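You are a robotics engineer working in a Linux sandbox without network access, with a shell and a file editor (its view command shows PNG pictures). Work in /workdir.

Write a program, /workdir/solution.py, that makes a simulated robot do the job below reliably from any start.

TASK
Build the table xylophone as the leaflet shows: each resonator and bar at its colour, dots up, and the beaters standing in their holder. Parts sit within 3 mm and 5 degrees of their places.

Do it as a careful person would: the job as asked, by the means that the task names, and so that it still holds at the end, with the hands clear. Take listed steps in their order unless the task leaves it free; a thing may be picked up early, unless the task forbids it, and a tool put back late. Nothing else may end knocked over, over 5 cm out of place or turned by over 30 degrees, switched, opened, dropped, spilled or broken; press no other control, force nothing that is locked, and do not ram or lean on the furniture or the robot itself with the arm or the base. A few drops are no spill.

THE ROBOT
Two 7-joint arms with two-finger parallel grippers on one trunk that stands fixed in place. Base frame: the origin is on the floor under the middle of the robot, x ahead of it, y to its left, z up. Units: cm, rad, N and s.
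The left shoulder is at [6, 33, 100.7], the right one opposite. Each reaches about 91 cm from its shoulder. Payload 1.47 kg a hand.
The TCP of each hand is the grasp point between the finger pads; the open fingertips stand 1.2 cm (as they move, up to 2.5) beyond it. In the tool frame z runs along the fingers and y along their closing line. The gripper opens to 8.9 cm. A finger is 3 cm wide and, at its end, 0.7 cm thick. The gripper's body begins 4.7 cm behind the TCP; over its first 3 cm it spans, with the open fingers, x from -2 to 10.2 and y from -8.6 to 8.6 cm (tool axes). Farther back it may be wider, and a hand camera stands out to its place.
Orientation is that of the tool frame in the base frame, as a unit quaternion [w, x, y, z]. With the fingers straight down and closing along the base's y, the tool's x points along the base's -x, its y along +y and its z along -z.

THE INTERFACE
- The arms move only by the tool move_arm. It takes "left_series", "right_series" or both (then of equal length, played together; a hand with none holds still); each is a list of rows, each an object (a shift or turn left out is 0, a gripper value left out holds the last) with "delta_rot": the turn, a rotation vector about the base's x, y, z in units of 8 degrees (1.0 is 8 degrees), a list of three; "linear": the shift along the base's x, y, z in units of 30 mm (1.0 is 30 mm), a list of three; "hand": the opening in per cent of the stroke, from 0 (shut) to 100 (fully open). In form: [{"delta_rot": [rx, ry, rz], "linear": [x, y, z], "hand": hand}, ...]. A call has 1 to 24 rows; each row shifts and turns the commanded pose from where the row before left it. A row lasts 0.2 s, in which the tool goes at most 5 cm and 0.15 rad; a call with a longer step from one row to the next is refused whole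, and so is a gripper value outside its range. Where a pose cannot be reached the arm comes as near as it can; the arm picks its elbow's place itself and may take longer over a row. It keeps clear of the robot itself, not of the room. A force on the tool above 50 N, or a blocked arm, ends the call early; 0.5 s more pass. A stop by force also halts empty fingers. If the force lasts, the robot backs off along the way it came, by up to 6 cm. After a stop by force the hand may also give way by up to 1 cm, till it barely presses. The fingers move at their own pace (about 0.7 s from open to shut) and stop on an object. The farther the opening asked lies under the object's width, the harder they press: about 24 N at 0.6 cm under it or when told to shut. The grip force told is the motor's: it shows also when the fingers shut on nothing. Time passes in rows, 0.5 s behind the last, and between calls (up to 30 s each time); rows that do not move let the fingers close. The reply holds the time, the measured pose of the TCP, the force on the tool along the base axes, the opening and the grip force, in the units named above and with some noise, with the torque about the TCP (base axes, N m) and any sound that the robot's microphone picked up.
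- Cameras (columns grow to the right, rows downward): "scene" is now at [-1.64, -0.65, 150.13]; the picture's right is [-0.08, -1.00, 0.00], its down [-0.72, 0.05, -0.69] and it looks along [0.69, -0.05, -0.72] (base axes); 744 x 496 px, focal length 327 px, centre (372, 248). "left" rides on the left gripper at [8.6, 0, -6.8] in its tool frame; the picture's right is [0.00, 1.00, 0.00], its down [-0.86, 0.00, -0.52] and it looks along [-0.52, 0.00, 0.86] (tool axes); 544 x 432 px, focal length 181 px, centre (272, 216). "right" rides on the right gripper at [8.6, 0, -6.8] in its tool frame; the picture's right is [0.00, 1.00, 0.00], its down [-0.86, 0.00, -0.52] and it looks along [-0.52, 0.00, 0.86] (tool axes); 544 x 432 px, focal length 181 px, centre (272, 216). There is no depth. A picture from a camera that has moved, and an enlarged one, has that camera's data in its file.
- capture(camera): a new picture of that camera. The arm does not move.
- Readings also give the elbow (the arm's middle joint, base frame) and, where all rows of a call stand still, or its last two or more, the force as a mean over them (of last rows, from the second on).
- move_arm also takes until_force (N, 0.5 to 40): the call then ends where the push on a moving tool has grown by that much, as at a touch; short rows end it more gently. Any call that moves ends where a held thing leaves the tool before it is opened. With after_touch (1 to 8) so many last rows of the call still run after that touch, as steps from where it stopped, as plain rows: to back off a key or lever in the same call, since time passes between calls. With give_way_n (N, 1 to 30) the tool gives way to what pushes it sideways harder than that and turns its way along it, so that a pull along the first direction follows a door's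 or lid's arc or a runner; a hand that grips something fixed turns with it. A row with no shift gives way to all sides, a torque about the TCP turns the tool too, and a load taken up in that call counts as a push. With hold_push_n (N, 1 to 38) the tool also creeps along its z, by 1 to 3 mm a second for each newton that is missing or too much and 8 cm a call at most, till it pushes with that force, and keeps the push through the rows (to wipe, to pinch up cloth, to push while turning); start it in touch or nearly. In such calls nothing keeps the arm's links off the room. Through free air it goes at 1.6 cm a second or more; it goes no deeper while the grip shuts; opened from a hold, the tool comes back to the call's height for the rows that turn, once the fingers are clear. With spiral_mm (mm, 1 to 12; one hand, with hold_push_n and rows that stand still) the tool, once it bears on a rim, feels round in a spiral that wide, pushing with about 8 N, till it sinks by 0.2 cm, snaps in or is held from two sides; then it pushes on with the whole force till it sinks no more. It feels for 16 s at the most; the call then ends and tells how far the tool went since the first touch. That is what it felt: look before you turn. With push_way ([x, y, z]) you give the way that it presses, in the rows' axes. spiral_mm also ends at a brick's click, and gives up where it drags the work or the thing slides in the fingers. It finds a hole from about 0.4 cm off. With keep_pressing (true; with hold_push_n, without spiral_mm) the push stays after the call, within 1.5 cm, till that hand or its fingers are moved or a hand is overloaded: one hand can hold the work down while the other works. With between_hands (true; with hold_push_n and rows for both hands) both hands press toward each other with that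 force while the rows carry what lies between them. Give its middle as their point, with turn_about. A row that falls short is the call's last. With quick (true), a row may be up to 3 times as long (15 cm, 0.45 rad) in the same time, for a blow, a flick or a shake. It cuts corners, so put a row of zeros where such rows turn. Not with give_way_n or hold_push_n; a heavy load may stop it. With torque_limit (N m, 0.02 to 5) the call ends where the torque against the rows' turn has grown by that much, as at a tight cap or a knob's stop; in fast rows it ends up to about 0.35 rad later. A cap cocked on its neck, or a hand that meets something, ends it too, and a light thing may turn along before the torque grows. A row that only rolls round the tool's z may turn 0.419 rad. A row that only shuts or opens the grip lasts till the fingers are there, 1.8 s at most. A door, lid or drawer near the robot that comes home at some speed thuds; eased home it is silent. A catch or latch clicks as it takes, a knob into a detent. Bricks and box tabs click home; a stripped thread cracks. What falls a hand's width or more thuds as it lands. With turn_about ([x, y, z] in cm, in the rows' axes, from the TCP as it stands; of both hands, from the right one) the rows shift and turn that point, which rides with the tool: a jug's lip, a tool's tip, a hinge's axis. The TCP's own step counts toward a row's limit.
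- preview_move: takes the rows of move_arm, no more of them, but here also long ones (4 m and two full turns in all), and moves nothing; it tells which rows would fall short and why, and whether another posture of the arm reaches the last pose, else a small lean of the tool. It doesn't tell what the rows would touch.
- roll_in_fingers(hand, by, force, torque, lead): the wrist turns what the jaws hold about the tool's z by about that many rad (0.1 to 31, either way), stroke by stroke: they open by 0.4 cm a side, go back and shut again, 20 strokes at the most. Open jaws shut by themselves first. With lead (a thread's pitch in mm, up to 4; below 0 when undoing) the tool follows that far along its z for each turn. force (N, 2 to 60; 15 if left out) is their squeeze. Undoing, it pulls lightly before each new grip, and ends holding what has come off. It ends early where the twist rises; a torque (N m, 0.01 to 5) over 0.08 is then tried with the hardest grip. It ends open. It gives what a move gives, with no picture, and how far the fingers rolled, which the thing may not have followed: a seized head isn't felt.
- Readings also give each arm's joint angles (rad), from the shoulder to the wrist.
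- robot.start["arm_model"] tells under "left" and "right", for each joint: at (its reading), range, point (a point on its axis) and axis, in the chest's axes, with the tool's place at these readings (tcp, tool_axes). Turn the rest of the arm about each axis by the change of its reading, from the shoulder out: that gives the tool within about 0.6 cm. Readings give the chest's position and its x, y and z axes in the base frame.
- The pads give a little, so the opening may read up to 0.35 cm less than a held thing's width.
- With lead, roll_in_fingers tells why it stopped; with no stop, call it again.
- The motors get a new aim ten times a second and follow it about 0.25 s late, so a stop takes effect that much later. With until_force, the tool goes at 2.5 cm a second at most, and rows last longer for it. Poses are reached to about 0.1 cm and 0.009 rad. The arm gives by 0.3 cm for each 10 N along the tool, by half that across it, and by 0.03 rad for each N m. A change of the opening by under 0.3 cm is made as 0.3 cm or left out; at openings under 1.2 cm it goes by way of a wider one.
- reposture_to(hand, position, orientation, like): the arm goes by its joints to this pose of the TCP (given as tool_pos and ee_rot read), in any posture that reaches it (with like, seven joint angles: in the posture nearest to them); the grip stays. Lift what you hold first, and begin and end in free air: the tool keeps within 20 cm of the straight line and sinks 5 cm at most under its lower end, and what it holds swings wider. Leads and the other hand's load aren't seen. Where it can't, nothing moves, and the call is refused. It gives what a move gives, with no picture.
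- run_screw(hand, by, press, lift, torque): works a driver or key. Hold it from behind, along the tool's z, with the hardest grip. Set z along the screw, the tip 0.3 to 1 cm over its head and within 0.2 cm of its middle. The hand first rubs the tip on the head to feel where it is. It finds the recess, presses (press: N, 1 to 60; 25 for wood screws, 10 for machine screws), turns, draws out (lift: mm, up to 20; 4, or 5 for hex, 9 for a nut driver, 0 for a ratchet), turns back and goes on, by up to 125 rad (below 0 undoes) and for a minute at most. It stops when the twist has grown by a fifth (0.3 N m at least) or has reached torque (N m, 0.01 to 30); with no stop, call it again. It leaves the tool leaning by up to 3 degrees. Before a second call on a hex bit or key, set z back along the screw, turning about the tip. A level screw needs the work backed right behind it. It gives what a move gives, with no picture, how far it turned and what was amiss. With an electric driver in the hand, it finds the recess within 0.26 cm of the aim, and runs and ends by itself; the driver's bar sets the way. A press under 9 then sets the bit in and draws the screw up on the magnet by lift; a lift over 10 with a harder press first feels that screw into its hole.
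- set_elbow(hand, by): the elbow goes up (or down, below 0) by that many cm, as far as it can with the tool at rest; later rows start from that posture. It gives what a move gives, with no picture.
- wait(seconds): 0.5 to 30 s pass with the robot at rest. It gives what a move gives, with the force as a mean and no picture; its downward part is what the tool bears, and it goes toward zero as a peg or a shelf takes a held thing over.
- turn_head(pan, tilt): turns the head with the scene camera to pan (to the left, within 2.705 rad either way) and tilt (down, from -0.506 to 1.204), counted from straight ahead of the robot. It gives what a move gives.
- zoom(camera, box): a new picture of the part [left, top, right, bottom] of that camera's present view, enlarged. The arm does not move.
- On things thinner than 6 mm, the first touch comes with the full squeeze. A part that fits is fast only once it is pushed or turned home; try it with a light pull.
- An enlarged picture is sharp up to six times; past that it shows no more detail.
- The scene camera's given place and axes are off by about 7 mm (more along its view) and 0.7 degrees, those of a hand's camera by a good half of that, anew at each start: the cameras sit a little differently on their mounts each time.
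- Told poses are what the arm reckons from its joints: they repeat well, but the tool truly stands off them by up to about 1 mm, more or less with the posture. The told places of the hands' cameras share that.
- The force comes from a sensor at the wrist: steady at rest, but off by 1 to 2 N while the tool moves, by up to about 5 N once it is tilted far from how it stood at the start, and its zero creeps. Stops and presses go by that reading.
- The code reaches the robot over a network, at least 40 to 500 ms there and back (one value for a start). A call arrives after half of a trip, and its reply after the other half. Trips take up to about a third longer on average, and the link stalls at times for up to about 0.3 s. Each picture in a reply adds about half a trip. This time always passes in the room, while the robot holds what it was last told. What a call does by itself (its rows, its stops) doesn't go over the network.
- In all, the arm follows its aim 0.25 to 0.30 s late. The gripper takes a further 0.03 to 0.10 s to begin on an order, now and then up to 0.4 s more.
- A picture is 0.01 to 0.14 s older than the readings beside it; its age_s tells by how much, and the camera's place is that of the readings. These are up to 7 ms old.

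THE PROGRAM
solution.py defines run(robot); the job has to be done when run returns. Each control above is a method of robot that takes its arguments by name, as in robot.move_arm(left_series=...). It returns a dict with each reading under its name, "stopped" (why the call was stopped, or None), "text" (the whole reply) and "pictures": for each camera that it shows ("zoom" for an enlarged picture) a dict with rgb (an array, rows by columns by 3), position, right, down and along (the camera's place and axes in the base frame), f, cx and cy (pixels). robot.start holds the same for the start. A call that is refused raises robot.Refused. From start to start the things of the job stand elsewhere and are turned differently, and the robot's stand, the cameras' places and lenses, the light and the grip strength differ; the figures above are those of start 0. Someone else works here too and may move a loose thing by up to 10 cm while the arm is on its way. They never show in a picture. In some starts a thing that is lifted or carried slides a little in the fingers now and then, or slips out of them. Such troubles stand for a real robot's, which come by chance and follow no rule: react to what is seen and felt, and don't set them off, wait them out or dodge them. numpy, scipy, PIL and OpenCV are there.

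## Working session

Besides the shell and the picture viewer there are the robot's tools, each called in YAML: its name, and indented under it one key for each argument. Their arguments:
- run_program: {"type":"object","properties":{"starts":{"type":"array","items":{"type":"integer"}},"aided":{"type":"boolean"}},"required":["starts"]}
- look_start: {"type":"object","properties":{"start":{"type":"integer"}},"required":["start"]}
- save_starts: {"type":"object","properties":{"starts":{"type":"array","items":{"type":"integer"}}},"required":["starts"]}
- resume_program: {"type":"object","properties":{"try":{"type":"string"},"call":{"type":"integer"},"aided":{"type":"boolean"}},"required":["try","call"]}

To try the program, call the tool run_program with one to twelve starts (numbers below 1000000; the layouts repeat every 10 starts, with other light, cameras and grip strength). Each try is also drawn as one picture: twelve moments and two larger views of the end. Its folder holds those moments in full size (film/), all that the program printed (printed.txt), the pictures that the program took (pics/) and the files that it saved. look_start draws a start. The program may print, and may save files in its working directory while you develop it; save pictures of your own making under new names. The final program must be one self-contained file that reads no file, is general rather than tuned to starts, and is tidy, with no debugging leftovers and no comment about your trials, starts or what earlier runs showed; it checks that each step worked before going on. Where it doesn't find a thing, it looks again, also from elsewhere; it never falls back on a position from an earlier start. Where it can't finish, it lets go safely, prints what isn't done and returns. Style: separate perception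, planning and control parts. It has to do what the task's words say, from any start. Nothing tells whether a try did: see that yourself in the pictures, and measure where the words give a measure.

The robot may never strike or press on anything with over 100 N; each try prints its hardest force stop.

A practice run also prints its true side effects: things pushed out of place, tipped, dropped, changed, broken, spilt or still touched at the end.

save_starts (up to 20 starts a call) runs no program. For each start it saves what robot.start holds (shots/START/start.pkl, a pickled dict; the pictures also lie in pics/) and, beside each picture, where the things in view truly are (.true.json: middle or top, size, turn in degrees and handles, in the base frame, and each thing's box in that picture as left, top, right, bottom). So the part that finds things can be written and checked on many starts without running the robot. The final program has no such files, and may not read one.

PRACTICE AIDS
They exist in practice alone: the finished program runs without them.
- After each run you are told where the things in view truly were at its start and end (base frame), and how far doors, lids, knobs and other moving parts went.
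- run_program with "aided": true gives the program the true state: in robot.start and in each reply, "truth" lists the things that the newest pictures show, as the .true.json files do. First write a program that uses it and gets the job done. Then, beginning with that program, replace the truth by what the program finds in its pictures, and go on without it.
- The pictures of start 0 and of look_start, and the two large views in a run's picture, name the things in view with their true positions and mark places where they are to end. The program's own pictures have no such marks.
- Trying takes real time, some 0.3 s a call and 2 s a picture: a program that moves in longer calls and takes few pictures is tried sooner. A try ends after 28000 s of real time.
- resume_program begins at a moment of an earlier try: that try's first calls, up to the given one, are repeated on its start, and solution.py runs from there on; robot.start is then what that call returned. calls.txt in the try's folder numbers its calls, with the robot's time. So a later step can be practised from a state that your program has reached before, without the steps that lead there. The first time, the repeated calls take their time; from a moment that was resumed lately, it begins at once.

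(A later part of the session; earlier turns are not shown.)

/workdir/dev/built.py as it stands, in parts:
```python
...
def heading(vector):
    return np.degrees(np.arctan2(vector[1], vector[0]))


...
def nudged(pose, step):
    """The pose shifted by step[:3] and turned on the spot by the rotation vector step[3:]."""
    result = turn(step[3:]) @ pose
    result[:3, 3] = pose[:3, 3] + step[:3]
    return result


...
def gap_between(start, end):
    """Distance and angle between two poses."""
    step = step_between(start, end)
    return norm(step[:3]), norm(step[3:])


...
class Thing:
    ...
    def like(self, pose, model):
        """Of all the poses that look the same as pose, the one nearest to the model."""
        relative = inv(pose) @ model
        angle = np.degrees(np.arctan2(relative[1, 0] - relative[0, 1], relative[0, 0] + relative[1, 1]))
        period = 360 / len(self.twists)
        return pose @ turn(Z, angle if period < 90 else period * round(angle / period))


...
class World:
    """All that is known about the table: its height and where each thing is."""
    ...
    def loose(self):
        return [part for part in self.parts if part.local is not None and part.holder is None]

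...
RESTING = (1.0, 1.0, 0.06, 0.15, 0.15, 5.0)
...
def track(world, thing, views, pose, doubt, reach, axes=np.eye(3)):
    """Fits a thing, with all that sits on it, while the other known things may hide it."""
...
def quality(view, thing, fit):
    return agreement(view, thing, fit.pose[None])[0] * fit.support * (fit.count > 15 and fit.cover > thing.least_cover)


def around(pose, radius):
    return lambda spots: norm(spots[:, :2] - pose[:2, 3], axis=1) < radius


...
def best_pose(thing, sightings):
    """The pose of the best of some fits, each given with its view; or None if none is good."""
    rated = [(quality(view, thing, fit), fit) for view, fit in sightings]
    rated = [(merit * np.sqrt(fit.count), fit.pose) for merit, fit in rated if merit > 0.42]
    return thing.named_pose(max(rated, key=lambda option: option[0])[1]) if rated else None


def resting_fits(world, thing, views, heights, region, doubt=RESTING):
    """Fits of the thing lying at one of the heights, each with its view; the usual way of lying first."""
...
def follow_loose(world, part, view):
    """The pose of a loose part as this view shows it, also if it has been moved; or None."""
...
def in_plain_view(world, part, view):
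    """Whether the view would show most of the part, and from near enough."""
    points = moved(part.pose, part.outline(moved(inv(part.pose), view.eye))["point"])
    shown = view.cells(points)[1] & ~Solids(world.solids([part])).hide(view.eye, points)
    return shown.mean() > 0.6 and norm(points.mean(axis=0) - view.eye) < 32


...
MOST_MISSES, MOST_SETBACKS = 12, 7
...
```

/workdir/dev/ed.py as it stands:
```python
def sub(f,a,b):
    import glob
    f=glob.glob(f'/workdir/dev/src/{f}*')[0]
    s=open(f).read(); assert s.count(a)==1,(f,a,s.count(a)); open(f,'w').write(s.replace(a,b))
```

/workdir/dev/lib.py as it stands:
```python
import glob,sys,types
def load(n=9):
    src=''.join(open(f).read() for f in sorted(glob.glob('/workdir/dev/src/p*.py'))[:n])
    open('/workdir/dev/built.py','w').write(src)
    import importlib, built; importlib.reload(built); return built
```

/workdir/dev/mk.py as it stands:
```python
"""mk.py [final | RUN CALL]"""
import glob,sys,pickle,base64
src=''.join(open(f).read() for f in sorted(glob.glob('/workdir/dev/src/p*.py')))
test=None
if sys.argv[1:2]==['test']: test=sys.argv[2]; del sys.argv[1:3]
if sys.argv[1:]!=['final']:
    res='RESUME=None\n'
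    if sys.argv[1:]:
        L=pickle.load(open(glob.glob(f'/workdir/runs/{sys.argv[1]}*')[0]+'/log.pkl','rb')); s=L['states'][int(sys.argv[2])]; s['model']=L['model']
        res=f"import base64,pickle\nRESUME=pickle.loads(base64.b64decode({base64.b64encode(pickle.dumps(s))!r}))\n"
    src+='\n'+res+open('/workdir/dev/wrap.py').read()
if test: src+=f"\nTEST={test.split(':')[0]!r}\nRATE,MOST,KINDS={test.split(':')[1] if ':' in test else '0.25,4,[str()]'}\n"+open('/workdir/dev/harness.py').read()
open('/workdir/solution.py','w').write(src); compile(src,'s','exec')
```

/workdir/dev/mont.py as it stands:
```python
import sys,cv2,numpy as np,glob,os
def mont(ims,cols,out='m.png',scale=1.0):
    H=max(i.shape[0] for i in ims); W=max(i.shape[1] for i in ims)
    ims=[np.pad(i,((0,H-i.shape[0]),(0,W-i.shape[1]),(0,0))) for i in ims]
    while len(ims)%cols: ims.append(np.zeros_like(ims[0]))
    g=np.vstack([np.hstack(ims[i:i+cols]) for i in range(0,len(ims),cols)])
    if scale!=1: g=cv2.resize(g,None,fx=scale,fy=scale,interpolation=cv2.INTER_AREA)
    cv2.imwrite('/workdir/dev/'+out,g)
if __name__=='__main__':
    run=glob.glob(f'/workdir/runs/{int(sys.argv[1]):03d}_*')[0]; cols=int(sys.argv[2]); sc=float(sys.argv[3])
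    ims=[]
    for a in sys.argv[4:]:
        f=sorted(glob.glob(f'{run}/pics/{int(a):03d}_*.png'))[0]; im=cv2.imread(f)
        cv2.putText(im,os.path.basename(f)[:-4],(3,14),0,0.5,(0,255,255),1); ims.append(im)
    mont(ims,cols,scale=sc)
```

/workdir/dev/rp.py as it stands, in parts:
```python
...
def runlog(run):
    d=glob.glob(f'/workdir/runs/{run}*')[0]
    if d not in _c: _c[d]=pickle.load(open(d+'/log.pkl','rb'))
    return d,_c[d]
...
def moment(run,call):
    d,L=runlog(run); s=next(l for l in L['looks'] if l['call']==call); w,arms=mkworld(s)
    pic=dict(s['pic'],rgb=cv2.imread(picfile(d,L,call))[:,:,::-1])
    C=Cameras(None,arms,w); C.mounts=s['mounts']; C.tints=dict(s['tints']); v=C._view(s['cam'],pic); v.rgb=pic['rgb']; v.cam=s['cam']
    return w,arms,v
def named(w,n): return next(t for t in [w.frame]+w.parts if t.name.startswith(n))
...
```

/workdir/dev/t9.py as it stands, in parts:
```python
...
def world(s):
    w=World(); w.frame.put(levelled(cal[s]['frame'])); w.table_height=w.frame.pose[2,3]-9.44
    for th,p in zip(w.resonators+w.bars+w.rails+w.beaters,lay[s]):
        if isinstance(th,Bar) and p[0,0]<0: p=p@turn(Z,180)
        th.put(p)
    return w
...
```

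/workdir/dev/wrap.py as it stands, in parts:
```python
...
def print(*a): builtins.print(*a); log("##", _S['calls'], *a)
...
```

View /workdir/dev/m.png

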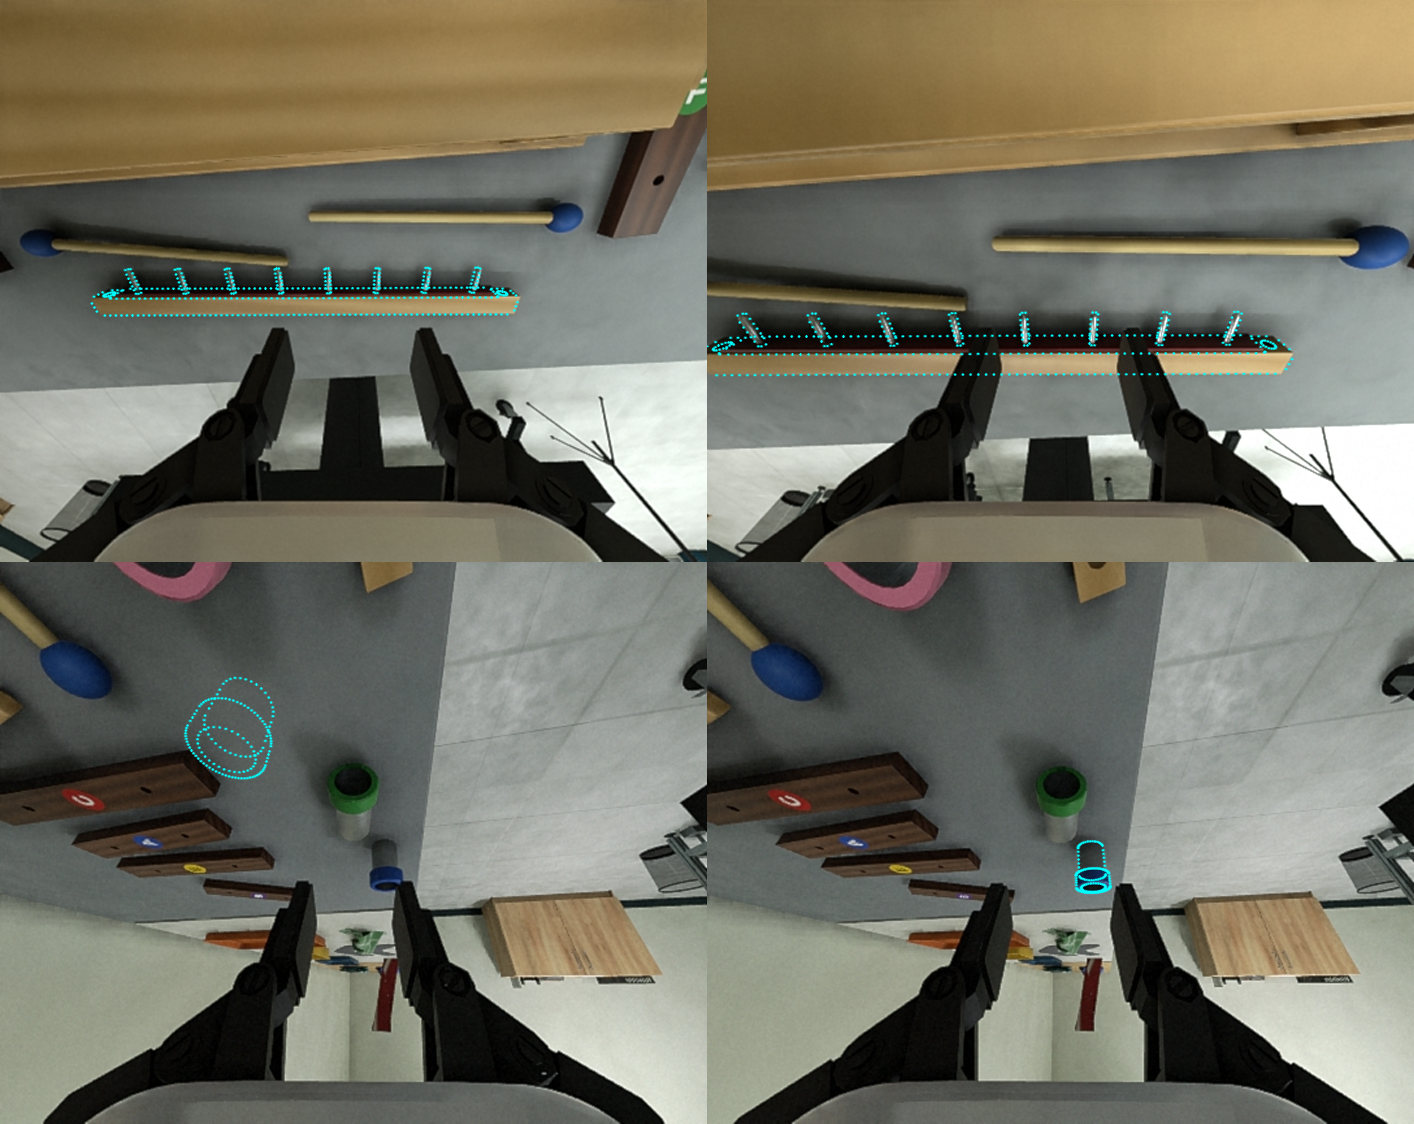

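```bash
cd /workdir/dev; cat > t51.py <<'E'
# watch: quality of staying fits, true and displaced
from rp import *
import random
rng=np.random.default_rng(0); out=[]
for r in sys.argv[2:]:
  for d in sorted(glob.glob(f'/workdir/runs/{r}*')):
    run=d.split('/')[-1]; d,L=runlog(run)
    lines=open(d+'/out.txt').read().split('\n')
    for i,l in enumerate(lines):
        if not l.startswith('== '): continue
        name=next(p.name for p in World().parts if ' '+p.name+' ' in l)
        cs=[int(x.split()[0]) for x in lines[i+1:i+30] if ' look ' in x][:2]
        for k,c in enumerate(cs):
            w,a,v=moment(run,c)
            if v.cam=='scene': continue
            for t in [o for o in w.loose() if o.name==name or k==0 and in_plain_view(w,o,v)]:
                p0=t.pose
                def ev(p):
                    f=track(w,t,[v],p,RESTING,.6); return quality(v,t,f),f.support,gap_between(t.like(f.pose,p),p)[0],f.pose
                q,s,g,pt=ev(p0); out.append(('T',run,c,t.name,t.name==name,q,s,g,0))
                if q>.7 and t.name==name:
                    for _ in range(2):
                        an=rng.uniform(0,6.28); dd=rng.uniform(1.2,10)
                        if rng.random()<.5: an=np.radians(heading(pt[:3,1 if isinstance(t,Rail) else 2 if isinstance(t,Beater) else 0]))+rng.normal()*.05+np.pi*rng.integers(2); yaw=rng.normal()*1
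                        else: yaw=rng.normal()*10
                        q2,s2,g2,p2=ev(nudged(pt,np.r_[dd*np.cos(an),dd*np.sin(an),0,0,0,yaw])); out.append(('F',run,c,t.name,True,q2,s2,g2,gap_between(t.like(p2,pt),pt)[0]))
pickle.dump(out,open(sys.argv[1],'wb'))
E
export OMP_NUM_THREADS=1; (timeout 560 python3 t51.py /tmp/a.pkl 028 027 & timeout 560 python3 t51.py /tmp/b.pkl 026 025; wait); python3 - <<'E'
import pickle,numpy as np
o=pickle.load(open('/tmp/a.pkl','rb'))+pickle.load(open('/tmp/b.pkl','rb'))
T=[x for x in o if x[0]=='T']; F=[x for x in o if x[0]=='F' and x[8]>.7]
print(len(T),len(F))
for x in T:
    if .15<x[5]<=.55: print(x[1][:3]+x[1][-3:],x[2],x[3],'*'*x[4],'q%.2f s%.2f g%.2f'%x[5:8])
print()
for x in F:
    if x[5]>.28: print('F',x[3],'q%.2f s%.2f g%.2f err%.1f'%x[5:9])
E
```

```text
2300 2501
028t52 240 beater 2  q0.50 s0.60 g0.24
028t54 30 yellow resonator  q0.30 s0.39 g0.24
028t54 120 pin rail 2  q0.52 s0.61 g0.11
028t57 50 pink resonator  q0.52 s0.66 g0.13
028t57 235 pin rail 2  q0.30 s0.31 g0.18
028t57 256 pin rail 2 * q0.51 s0.67 g0.15
028t57 258 pin rail 2 * q0.41 s0.64 g0.05
028t57 277 pin rail 2 * q0.52 s0.63 g0.20
028t57 279 pin rail 2 * q0.34 s0.56 g0.06
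028t57 297 pin rail 2 * q0.51 s0.65 g0.39
028t57 299 pin rail 2 * q0.39 s0.62 g0.09
028t57 319 pin rail 2 * q0.40 s0.61 g0.05
028t57 337 pin rail 2 * q0.44 s0.60 g0.16
028t57 339 pin rail 2 * q0.41 s0.65 g0.08
028t57 357 pin rail 2 * q0.48 s0.66 g0.20
028t57 359 pin rail 2 * q0.39 s0.62 g0.05
028t57 377 pin rail 2 * q0.52 s0.68 g0.18
028t57 379 pin rail 2 * q0.39 s0.62 g0.07
028t57 397 pin rail 2 * q0.47 s0.66 g0.11
028t57 399 pin rail 2 * q0.39 s0.61 g0.03
028t57 418 pin rail 2 * q0.47 s0.49 g0.09
028t57 439 pin rail 2 * q0.47 s0.69 g0.08
028t57 453 pin rail 2 * q0.30 s0.70 g0.62
028t57 474 pin rail 2 * q0.37 s0.60 g0.07
028t57 492 pin rail 2 * q0.52 s0.64 g0.04
028t57 494 pin rail 2 * q0.43 s0.69 g0.04
028t59 163 blue resonator  q0.51 s0.76 g0.35
028t59 182 blue resonator  q0.38 s0.72 g0.07
028t59 201 blue resonator  q0.39 s0.72 g0.18
028t59 220 blue resonator  q0.38 s0.72 g0.15
028t59 436 beater 2  q0.47 s0.57 g0.13
027t43 228 beater 2  q0.52 s0.54 g0.17
026t41 30 yellow resonator  q0.42 s0.51 g0.27
026t42 332 beater 1  q0.52 s0.63 g0.45
025t34 137 pink resonator  q0.51 s0.67 g0.04
025t34 229 pin rail 2 * q0.49 s0.55 g0.22

F beater 2 q0.61 s0.86 g0.31 err7.2
F red bar q0.32 s0.66 g0.31 err1.7
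F yellow bar q0.46 s0.76 g1.02 err8.3
F beater 1 q0.78 s1.00 g0.35 err5.5
F beater 2 q0.74 s1.00 g0.33 err7.8
F beater 2 q0.71 s0.98 g0.40 err8.3
F beater 1 q0.77 s0.99 g0.50 err5.4
F beater 1 q0.80 s1.00 g0.41 err4.7
F beater 2 q0.64 s1.00 g3.56 err4.0
F yellow bar q0.41 s0.72 g0.73 err8.4
F beater 2 q0.81 s1.00 g3.73 err3.0
F pin rail 1 q0.31 s0.59 g0.56 err8.4
F red bar q0.35 s0.63 g0.73 err1.6
F teal bar q0.64 s0.98 g0.60 err9.3
F blue bar q0.63 s0.96 g0.63 err8.9
F blue bar q0.65 s1.00 g0.55 err8.8
F purple bar q0.63 s0.96 g0.70 err8.4
F purple bar q0.43 s0.71 g0.34 err6.5
F pink bar q0.61 s0.94 g0.34 err8.0
F beater 2 q0.67 s0.93 g0.11 err9.1
F beater 2 q0.76 s1.00 g0.26 err5.8
F pin rail 1 q0.28 s0.63 g0.60 err8.4
F beater 1 q0.63 s0.90 g0.58 err9.2
F beater 1 q0.63 s0.96 g1.23 err5.5
F beater 1 q0.69 s0.95 g0.18 err8.8
F beater 2 q0.72 s0.97 g0.28 err7.5
F beater 2 q0.75 s0.97 g0.45 err4.9
F beater 2 q0.75 s1.00 g0.50 err6.3
F beater 2 q0.76 s1.00 g0.34 err5.7
F pin rail 2 q0.28 s0.70 g1.44 err8.4
F beater 1 q0.82 s0.98 g0.13 err1.7
F beater 1 q0.78 s1.00 g0.33 err4.2
F beater 2 q0.66 s0.81 g0.27 err3.3
F beater 2 q0.75 s1.00 g0.24 err7.8
F beater 2 q0.78 s0.94 g0.66 err2.3
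F red bar q0.33 s0.64 g0.74 err1.7
F yellow bar q0.49 s0.81 g0.70 err6.5
F beater 1 q0.50 s0.85 g0.68 err1.4
F beater 1 q0.76 s1.00 g0.56 err5.7
F beater 2 q0.71 s1.00 g1.95 err9.1
F beater 2 q0.78 s0.91 g0.64 err0.9
F beater 1 q0.45 s0.67 g0.14 err1.2
F beater 2 q0.45 s0.87 g0.37 err7.1
F beater 2 q0.70 s0.98 g0.52 err4.7
F red bar q0.47 s0.75 g0.34 err9.0
F yellow bar q0.40 s0.69 g0.39 err8.4
F beater 2 q0.73 s1.00 g0.65 err8.1
F pin rail 1 q0.34 s0.58 g0.73 err8.2
F beater 1 q0.64 s0.81 g0.93 err3.7
F pink bar q0.58 s0.85 g0.41 err7.7
F beater 1 q0.78 s0.98 g0.09 err3.9
F beater 1 q0.73 s1.00 g0.53 err8.4
F beater 2 q0.79 s1.00 g0.28 err4.7
F pin rail 1 q0.34 s0.59 g0.23 err8.4
F pin rail 2 q0.35 s0.60 g0.30 err1.3
F yellow bar q0.65 s1.00 g0.79 err10.2
F teal bar q0.54 s0.84 g0.40 err9.0
F teal bar q0.47 s0.72 g0.32 err8.6
F blue bar q0.45 s0.73 g0.10 err7.0
F purple bar q0.43 s0.71 g0.16 err7.2
F beater 2 q0.67 s0.95 g0.46 err9.6
F beater 2 q0.69 s0.96 g0.63 err8.2
F beater 1 q0.62 s0.87 g1.87 err8.1
F beater 2 q0.44 s0.63 g0.65 err9.2
F beater 2 q0.66 s0.86 g0.33 err4.1
F orange bar q0.42 s0.64 g0.80 err0.8
F blue bar q0.44 s0.72 g0.82 err7.9
F purple bar q0.43 s0.71 g0.19 err7.4
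F beater 1 q0.80 s1.00 g0.32 err4.4
F beater 2 q0.58 s0.80 g0.37 err7.5
F beater 2 q0.58 s0.77 g0.34 err7.3
F pin rail 1 q0.45 s0.79 g0.22 err1.3
F pin rail 1 q0.32 s0.77 g0.26 err1.4
F pin rail 2 q0.41 s0.70 g0.13 err1.3
F beater 1 q0.73 s1.00 g0.58 err9.3
F beater 2 q0.57 s0.86 g2.86 err1.4
F beater 2 q0.59 s0.82 g0.58 err1.0
F beater 2 q0.77 s1.00 g0.45 err6.1
F yellow bar q0.52 s0.76 g0.07 err7.5
F beater 1 q0.66 s0.94 g0.02 err6.8
F beater 1 q0.63 s0.89 g1.56 err1.5
F beater 2 q0.78 s1.00 g0.10 err5.5
F beater 1 q0.77 s1.00 g0.77 err4.8
F beater 2 q0.67 s0.97 g0.39 err8.7
F red bar q0.45 s0.76 g0.40 err9.2
F beater 1 q0.75 s1.00 g0.67 err7.1
F beater 1 q0.78 s1.00 g1.85 err5.7
F beater 2 q0.72 s0.95 g0.19 err6.2
F beater 2 q0.54 s0.90 g0.38 err1.8
F pin rail 1 q0.48 s0.65 g3.71 err0.9
F pin rail 2 q0.28 s0.71 g0.33 err8.4
F beater 1 q0.70 s0.97 g0.37 err9.4
F beater 1 q0.51 s0.67 g0.97 err6.3
F beater 2 q0.56 s0.80 g0.51 err1.0
F orange bar q0.35 s0.63 g0.05 err1.5
F yellow bar q0.60 s0.92 g0.79 err10.2
F yellow bar q0.33 s0.66 g0.22 err4.4
F blue bar q0.65 s1.00 g0.43 err8.9
F beater 1 q0.67 s0.74 g0.40 err1.0
F beater 1 q0.79 s0.99 g4.01 err4.6
F beater 1 q0.76 s1.00 g0.59 err6.7
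F beater 2 q0.65 s0.89 g0.43 err1.1
F beater 1 q0.79 s0.99 g0.47 err4.4
F beater 2 q0.46 s0.66 g0.24 err6.5
F blue bar q0.45 s0.73 g0.35 err7.6
F beater 1 q0.78 s0.99 g0.46 err4.3
F beater 2 q0.48 s0.82 g0.09 err1.3
F beater 2 q0.80 s0.96 g0.62 err2.3
F beater 2 q0.65 s0.95 g0.74 err6.4
F yellow bar q0.50 s0.82 g0.72 err6.6
F yellow bar q0.40 s0.69 g1.03 err8.3
F orange bar q0.48 s0.76 g0.07 err7.4
F blue bar q0.43 s0.71 g0.39 err7.1
F blue bar q0.43 s0.73 g0.66 err5.1
F beater 1 q0.69 s0.92 g0.31 err7.7
F beater 1 q0.72 s1.00 g0.25 err8.4
F beater 2 q0.55 s0.70 g0.32 err5.6
F pin rail 2 q0.32 s0.76 g1.52 err1.3
F beater 1 q0.63 s0.90 g0.06 err1.4
F beater 2 q0.71 s1.00 g0.50 err7.7
F purple bar q0.67 s0.98 g0.58 err8.4
F beater 1 q0.78 s0.99 g0.82 err5.5
F beater 2 q0.36 s0.62 g2.96 err3.2
F pin rail 2 q0.36 s0.64 g0.45 err8.4
F beater 1 q0.47 s0.80 g0.22 err1.1
F orange bar q0.42 s0.73 g0.58 err6.8
F orange bar q0.43 s0.63 g0.74 err1.0
F orange bar q0.51 s0.83 g0.58 err6.7
F teal bar q0.51 s0.74 g0.37 err7.0
F blue bar q0.43 s0.71 g0.30 err7.4
F purple bar q0.54 s0.83 g0.37 err8.2
F beater 1 q0.66 s0.69 g0.37 err1.0
F beater 1 q0.77 s1.00 g0.80 err5.3
F beater 2 q0.73 s1.00 g0.50 err8.5
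F beater 1 q0.76 s0.98 g0.56 err4.7
F beater 1 q0.58 s0.74 g0.41 err4.4
F yellow bar q0.41 s0.73 g0.52 err4.8
F yellow bar q0.33 s0.66 g0.24 err4.4
F teal bar q0.65 s1.00 g0.44 err9.3
F beater 1 q0.76 s0.99 g0.29 err6.1
F beater 1 q0.72 s1.00 g0.02 err9.6
F beater 2 q0.61 s0.87 g0.39 err9.8
F beater 2 q0.77 s0.92 g0.25 err1.4
F pin rail 2 q0.46 s0.79 g0.78 err1.3
F beater 1 q0.76 s1.00 g0.28 err6.3
F beater 2 q0.43 s0.73 g0.07 err1.6
F beater 2 q0.75 s1.00 g0.43 err7.6
F orange bar q0.31 s0.68 g0.29 err5.5
F beater 1 q0.73 s0.99 g0.41 err7.4
F beater 1 q0.79 s1.00 g0.61 err4.4
F pin rail 1 q0.31 s0.65 g0.48 err8.4
F beater 1 q0.63 s0.95 g0.19 err8.6
F beater 1 q0.66 s0.89 g0.39 err4.0
F orange bar q0.43 s0.68 g0.74 err7.9
F orange bar q0.34 s0.68 g0.43 err5.5
F yellow bar q0.36 s0.63 g0.85 err1.2
F yellow bar q0.36 s0.63 g0.64 err1.3
F beater 2 q0.40 s0.68 g0.14 err1.5
F beater 2 q0.80 s0.98 g3.23 err2.7
F pin rail 1 q0.40 s0.72 g0.37 err1.4
F beater 1 q0.60 s0.62 g0.51 err0.9
F beater 2 q0.75 s0.92 g0.73 err3.3
F red bar q0.43 s0.75 g0.59 err9.4
F orange bar q0.49 s0.78 g0.01 err8.9
F purple bar q0.64 s0.93 g0.37 err8.5
F beater 1 q0.65 s0.85 g0.77 err6.7
F beater 2 q0.72 s0.97 g0.07 err6.0
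F pin rail 2 q0.41 s0.71 g0.26 err8.4
F pin rail 2 q0.40 s0.70 g0.08 err8.4
F beater 1 q0.64 s0.83 g2.12 err0.9
F beater 2 q0.76 s1.00 g0.38 err6.2
F beater 1 q0.81 s1.00 g0.53 err2.9
F beater 2 q0.77 s0.97 g0.54 err3.6
F beater 2 q0.76 s1.00 g0.35 err5.2
F beater 2 q0.66 s0.87 g0.57 err6.4
F red bar q0.34 s0.65 g0.12 err1.7
F red bar q0.47 s0.83 g0.34 err5.5
F yellow bar q0.39 s0.62 g0.50 err1.0
F blue bar q0.61 s0.94 g0.63 err8.8
F beater 1 q0.71 s1.00 g0.25 err10.0
F beater 2 q0.83 s1.00 g0.85 err0.7
F beater 2 q0.75 s1.00 g0.51 err6.8
F beater 2 q0.81 s0.99 g0.47 err3.2
F beater 2 q0.82 s0.98 g0.12 err2.3
F pin rail 1 q0.32 s0.61 g0.52 err9.0
F pin rail 1 q0.53 s0.89 g0.20 err1.4
F beater 1 q0.73 s1.00 g0.48 err7.2
F red bar q0.42 s0.69 g0.55 err7.0
F green bar q0.45 s0.75 g0.10 err6.9
F beater 1 q0.71 s1.00 g0.71 err9.3
F beater 1 q0.81 s1.00 g0.65 err3.4
F beater 2 q0.74 s1.00 g0.79 err8.8
F pin rail 1 q0.29 s0.74 g0.91 err8.4
F beater 1 q0.77 s0.95 g0.37 err2.9
F beater 2 q0.65 s0.91 g0.67 err1.1
F beater 2 q0.68 s1.00 g0.39 err7.0
F red bar q0.31 s0.64 g1.39 err5.4
F beater 1 q0.72 s0.95 g0.18 err6.5
F beater 2 q0.80 s0.94 g0.82 err0.9
F pin rail 1 q0.34 s0.58 g0.44 err1.1
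F beater 2 q0.79 s0.98 g0.53 err4.6
F red bar q0.35 s0.65 g0.25 err1.7
F red bar q0.35 s0.63 g0.20 err1.6
F green bar q0.48 s0.73 g0.55 err9.2
F green bar q0.64 s0.98 g0.55 err9.7
F green bar q0.67 s0.70 g0.16 err2.3
F green bar q0.75 s0.75 g0.06 err1.5
F green bar q0.50 s0.73 g0.13 err8.3
F blue bar q0.46 s0.70 g0.39 err9.9
F pink bar q0.58 s0.85 g0.19 err8.1
F beater 1 q0.80 s0.97 g0.52 err1.2
F beater 1 q0.58 s0.91 g0.47 err8.8
F yellow bar q0.33 s0.66 g0.69 err7.1
F green bar q0.70 s1.00 g0.59 err4.0
F green bar q0.36 s0.73 g0.56 err9.7
F green bar q0.48 s0.74 g0.54 err9.2
F green bar q0.45 s0.74 g1.83 err6.8
F beater 1 q0.80 s1.00 g0.27 err4.3
F beater 2 q0.73 s1.00 g0.40 err9.4
F pin rail 1 q0.39 s0.77 g0.71 err8.0
F pin rail 2 q0.30 s0.75 g0.13 err8.4
F beater 1 q0.60 s0.94 g1.59 err5.9
F beater 1 q0.72 s0.99 g0.18 err7.7
F red bar q0.36 s0.71 g0.58 err7.0
F yellow bar q0.37 s0.99 g0.90 err7.3
F teal bar q0.40 s0.69 g0.26 err8.1
F teal bar q0.66 s0.97 g0.39 err9.3
F purple bar q0.30 s0.72 g0.73 err8.4
F beater 1 q0.35 s0.60 g1.82 err1.1
F beater 1 q0.44 s0.75 g0.16 err1.1
F beater 2 q0.47 s0.82 g1.25 err1.4
F beater 2 q0.73 s1.00 g0.34 err8.1
```

```bash
cd /workdir/dev; PYTHONPATH=. python3 - <<'E'
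from ed import sub
sub('p3','''    """The pose of a loose part as this view shows it, also if it has been moved; or None."""
    fit = track(world, part, [view], part.pose, RESTING, 0.6)
    if quality(view, part, fit) > 0.55:
        return fit.pose
    elsewhere = resting_fits(world, part, [view], [world.table_height], around(part.pose, 14))
    return best_pose(part, [(view, fit)] + elsewhere)
''','''    """The pose of a loose part as this view shows it; or None. It counts as moved if it fits clearly better so."""
    fit = track(world, part, [view], part.pose, RESTING, 0.6)
    merit = quality(view, part, fit)
    if merit > 0.55:
        return fit.pose
    elsewhere = resting_fits(world, part, [view], [world.table_height], around(part.pose, 14))
    if merit > 0.28 and all(quality(view, part, other) < merit + 0.22 for _, other in elsewhere):
        return fit.pose
    return best_pose(part, elsewhere)
''')
sub('p6','MOST_MISSES, MOST_SETBACKS = 12, 7','MOST_MISSES, MOST_SETBACKS = 12, 11')
E
cat > t52.py <<'E'
from rp import *
o=pickle.load(open('/tmp/a.pkl','rb'))+pickle.load(open('/tmp/b.pkl','rb'))
for x in o:
    if x[0]=='T' and .15<x[5]<=.55:
        w,a,v=moment(x[1],x[2]); t=named(w,x[3]); p=follow_loose(w,t,v)
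        print(x[1][:3]+x[1][-2:],x[2],x[3][:8],'q%.2f'%x[5],None if p is None else np.round(gap_between(t.like(p,t.pose),t.pose),1),end=' | ')
E
OMP_NUM_THREADS=1 python3 t52.py
```

```text
02852 240 beater 2 q0.50 [0.2 0.3] | 02854 30 yellow r q0.30 [0.2 0. ] | 02854 120 pin rail q0.52 [0.1 0.1] | 02857 50 pink res q0.52 [0.1 0. ] | 02857 235 pin rail q0.30 [0.2 0.1] | 02857 256 pin rail q0.51 [0.2 0.1] | 02857 258 pin rail q0.41 [0.1 0.1] | 02857 277 pin rail q0.52 [0.2 0.2] | 02857 279 pin rail q0.34 [0.1 0.1] | 02857 297 pin rail q0.51 [0.4 0.2] | 02857 299 pin rail q0.39 [0.1 0. ] | 02857 319 pin rail q0.40 [0.1 0.2] | 02857 337 pin rail q0.44 [0.2 0.1] | 02857 339 pin rail q0.41 [0.1 0.1] | 02857 357 pin rail q0.48 [0.2 0.1] | 02857 359 pin rail q0.39 [0. 0.] | 02857 377 pin rail q0.52 [0.2 0.1] | 02857 379 pin rail q0.39 [0.1 0. ] | 02857 397 pin rail q0.47 [0.1 0. ] | 02857 399 pin rail q0.39 [0. 0.] | 02857 418 pin rail q0.47 [ 2.6 17.9] | 02857 439 pin rail q0.47 [0.1 0. ] | 02857 453 pin rail q0.30 [1.8 1. ] | 02857 474 pin rail q0.37 [0.1 0.1] | 02857 492 pin rail q0.52 [0. 0.] | 02857 494 pin rail q0.43 [0. 0.] | 02859 163 blue res q0.51 [0.4 0. ] | 02859 182 blue res q0.38 [0.1 0. ] | 02859 201 blue res q0.39 [0.2 0. ] | 02859 220 blue res q0.38 [0.1 0. ] | 02859 436 beater 2 q0.47 [0.1 0.3] | 02743 228 beater 2 q0.52 [0.2 0.6] | 02641 30 yellow r q0.42 [0.3 0. ] | 02642 332 beater 1 q0.52 [0.4 0. ] | 02534 137 pink res q0.51 [0. 0.] | 02534 229 pin rail q0.49 [0.2 0.4] | 
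```

```bash
cd /workdir/dev; python3 mk.py
```

```text
(no output)
```

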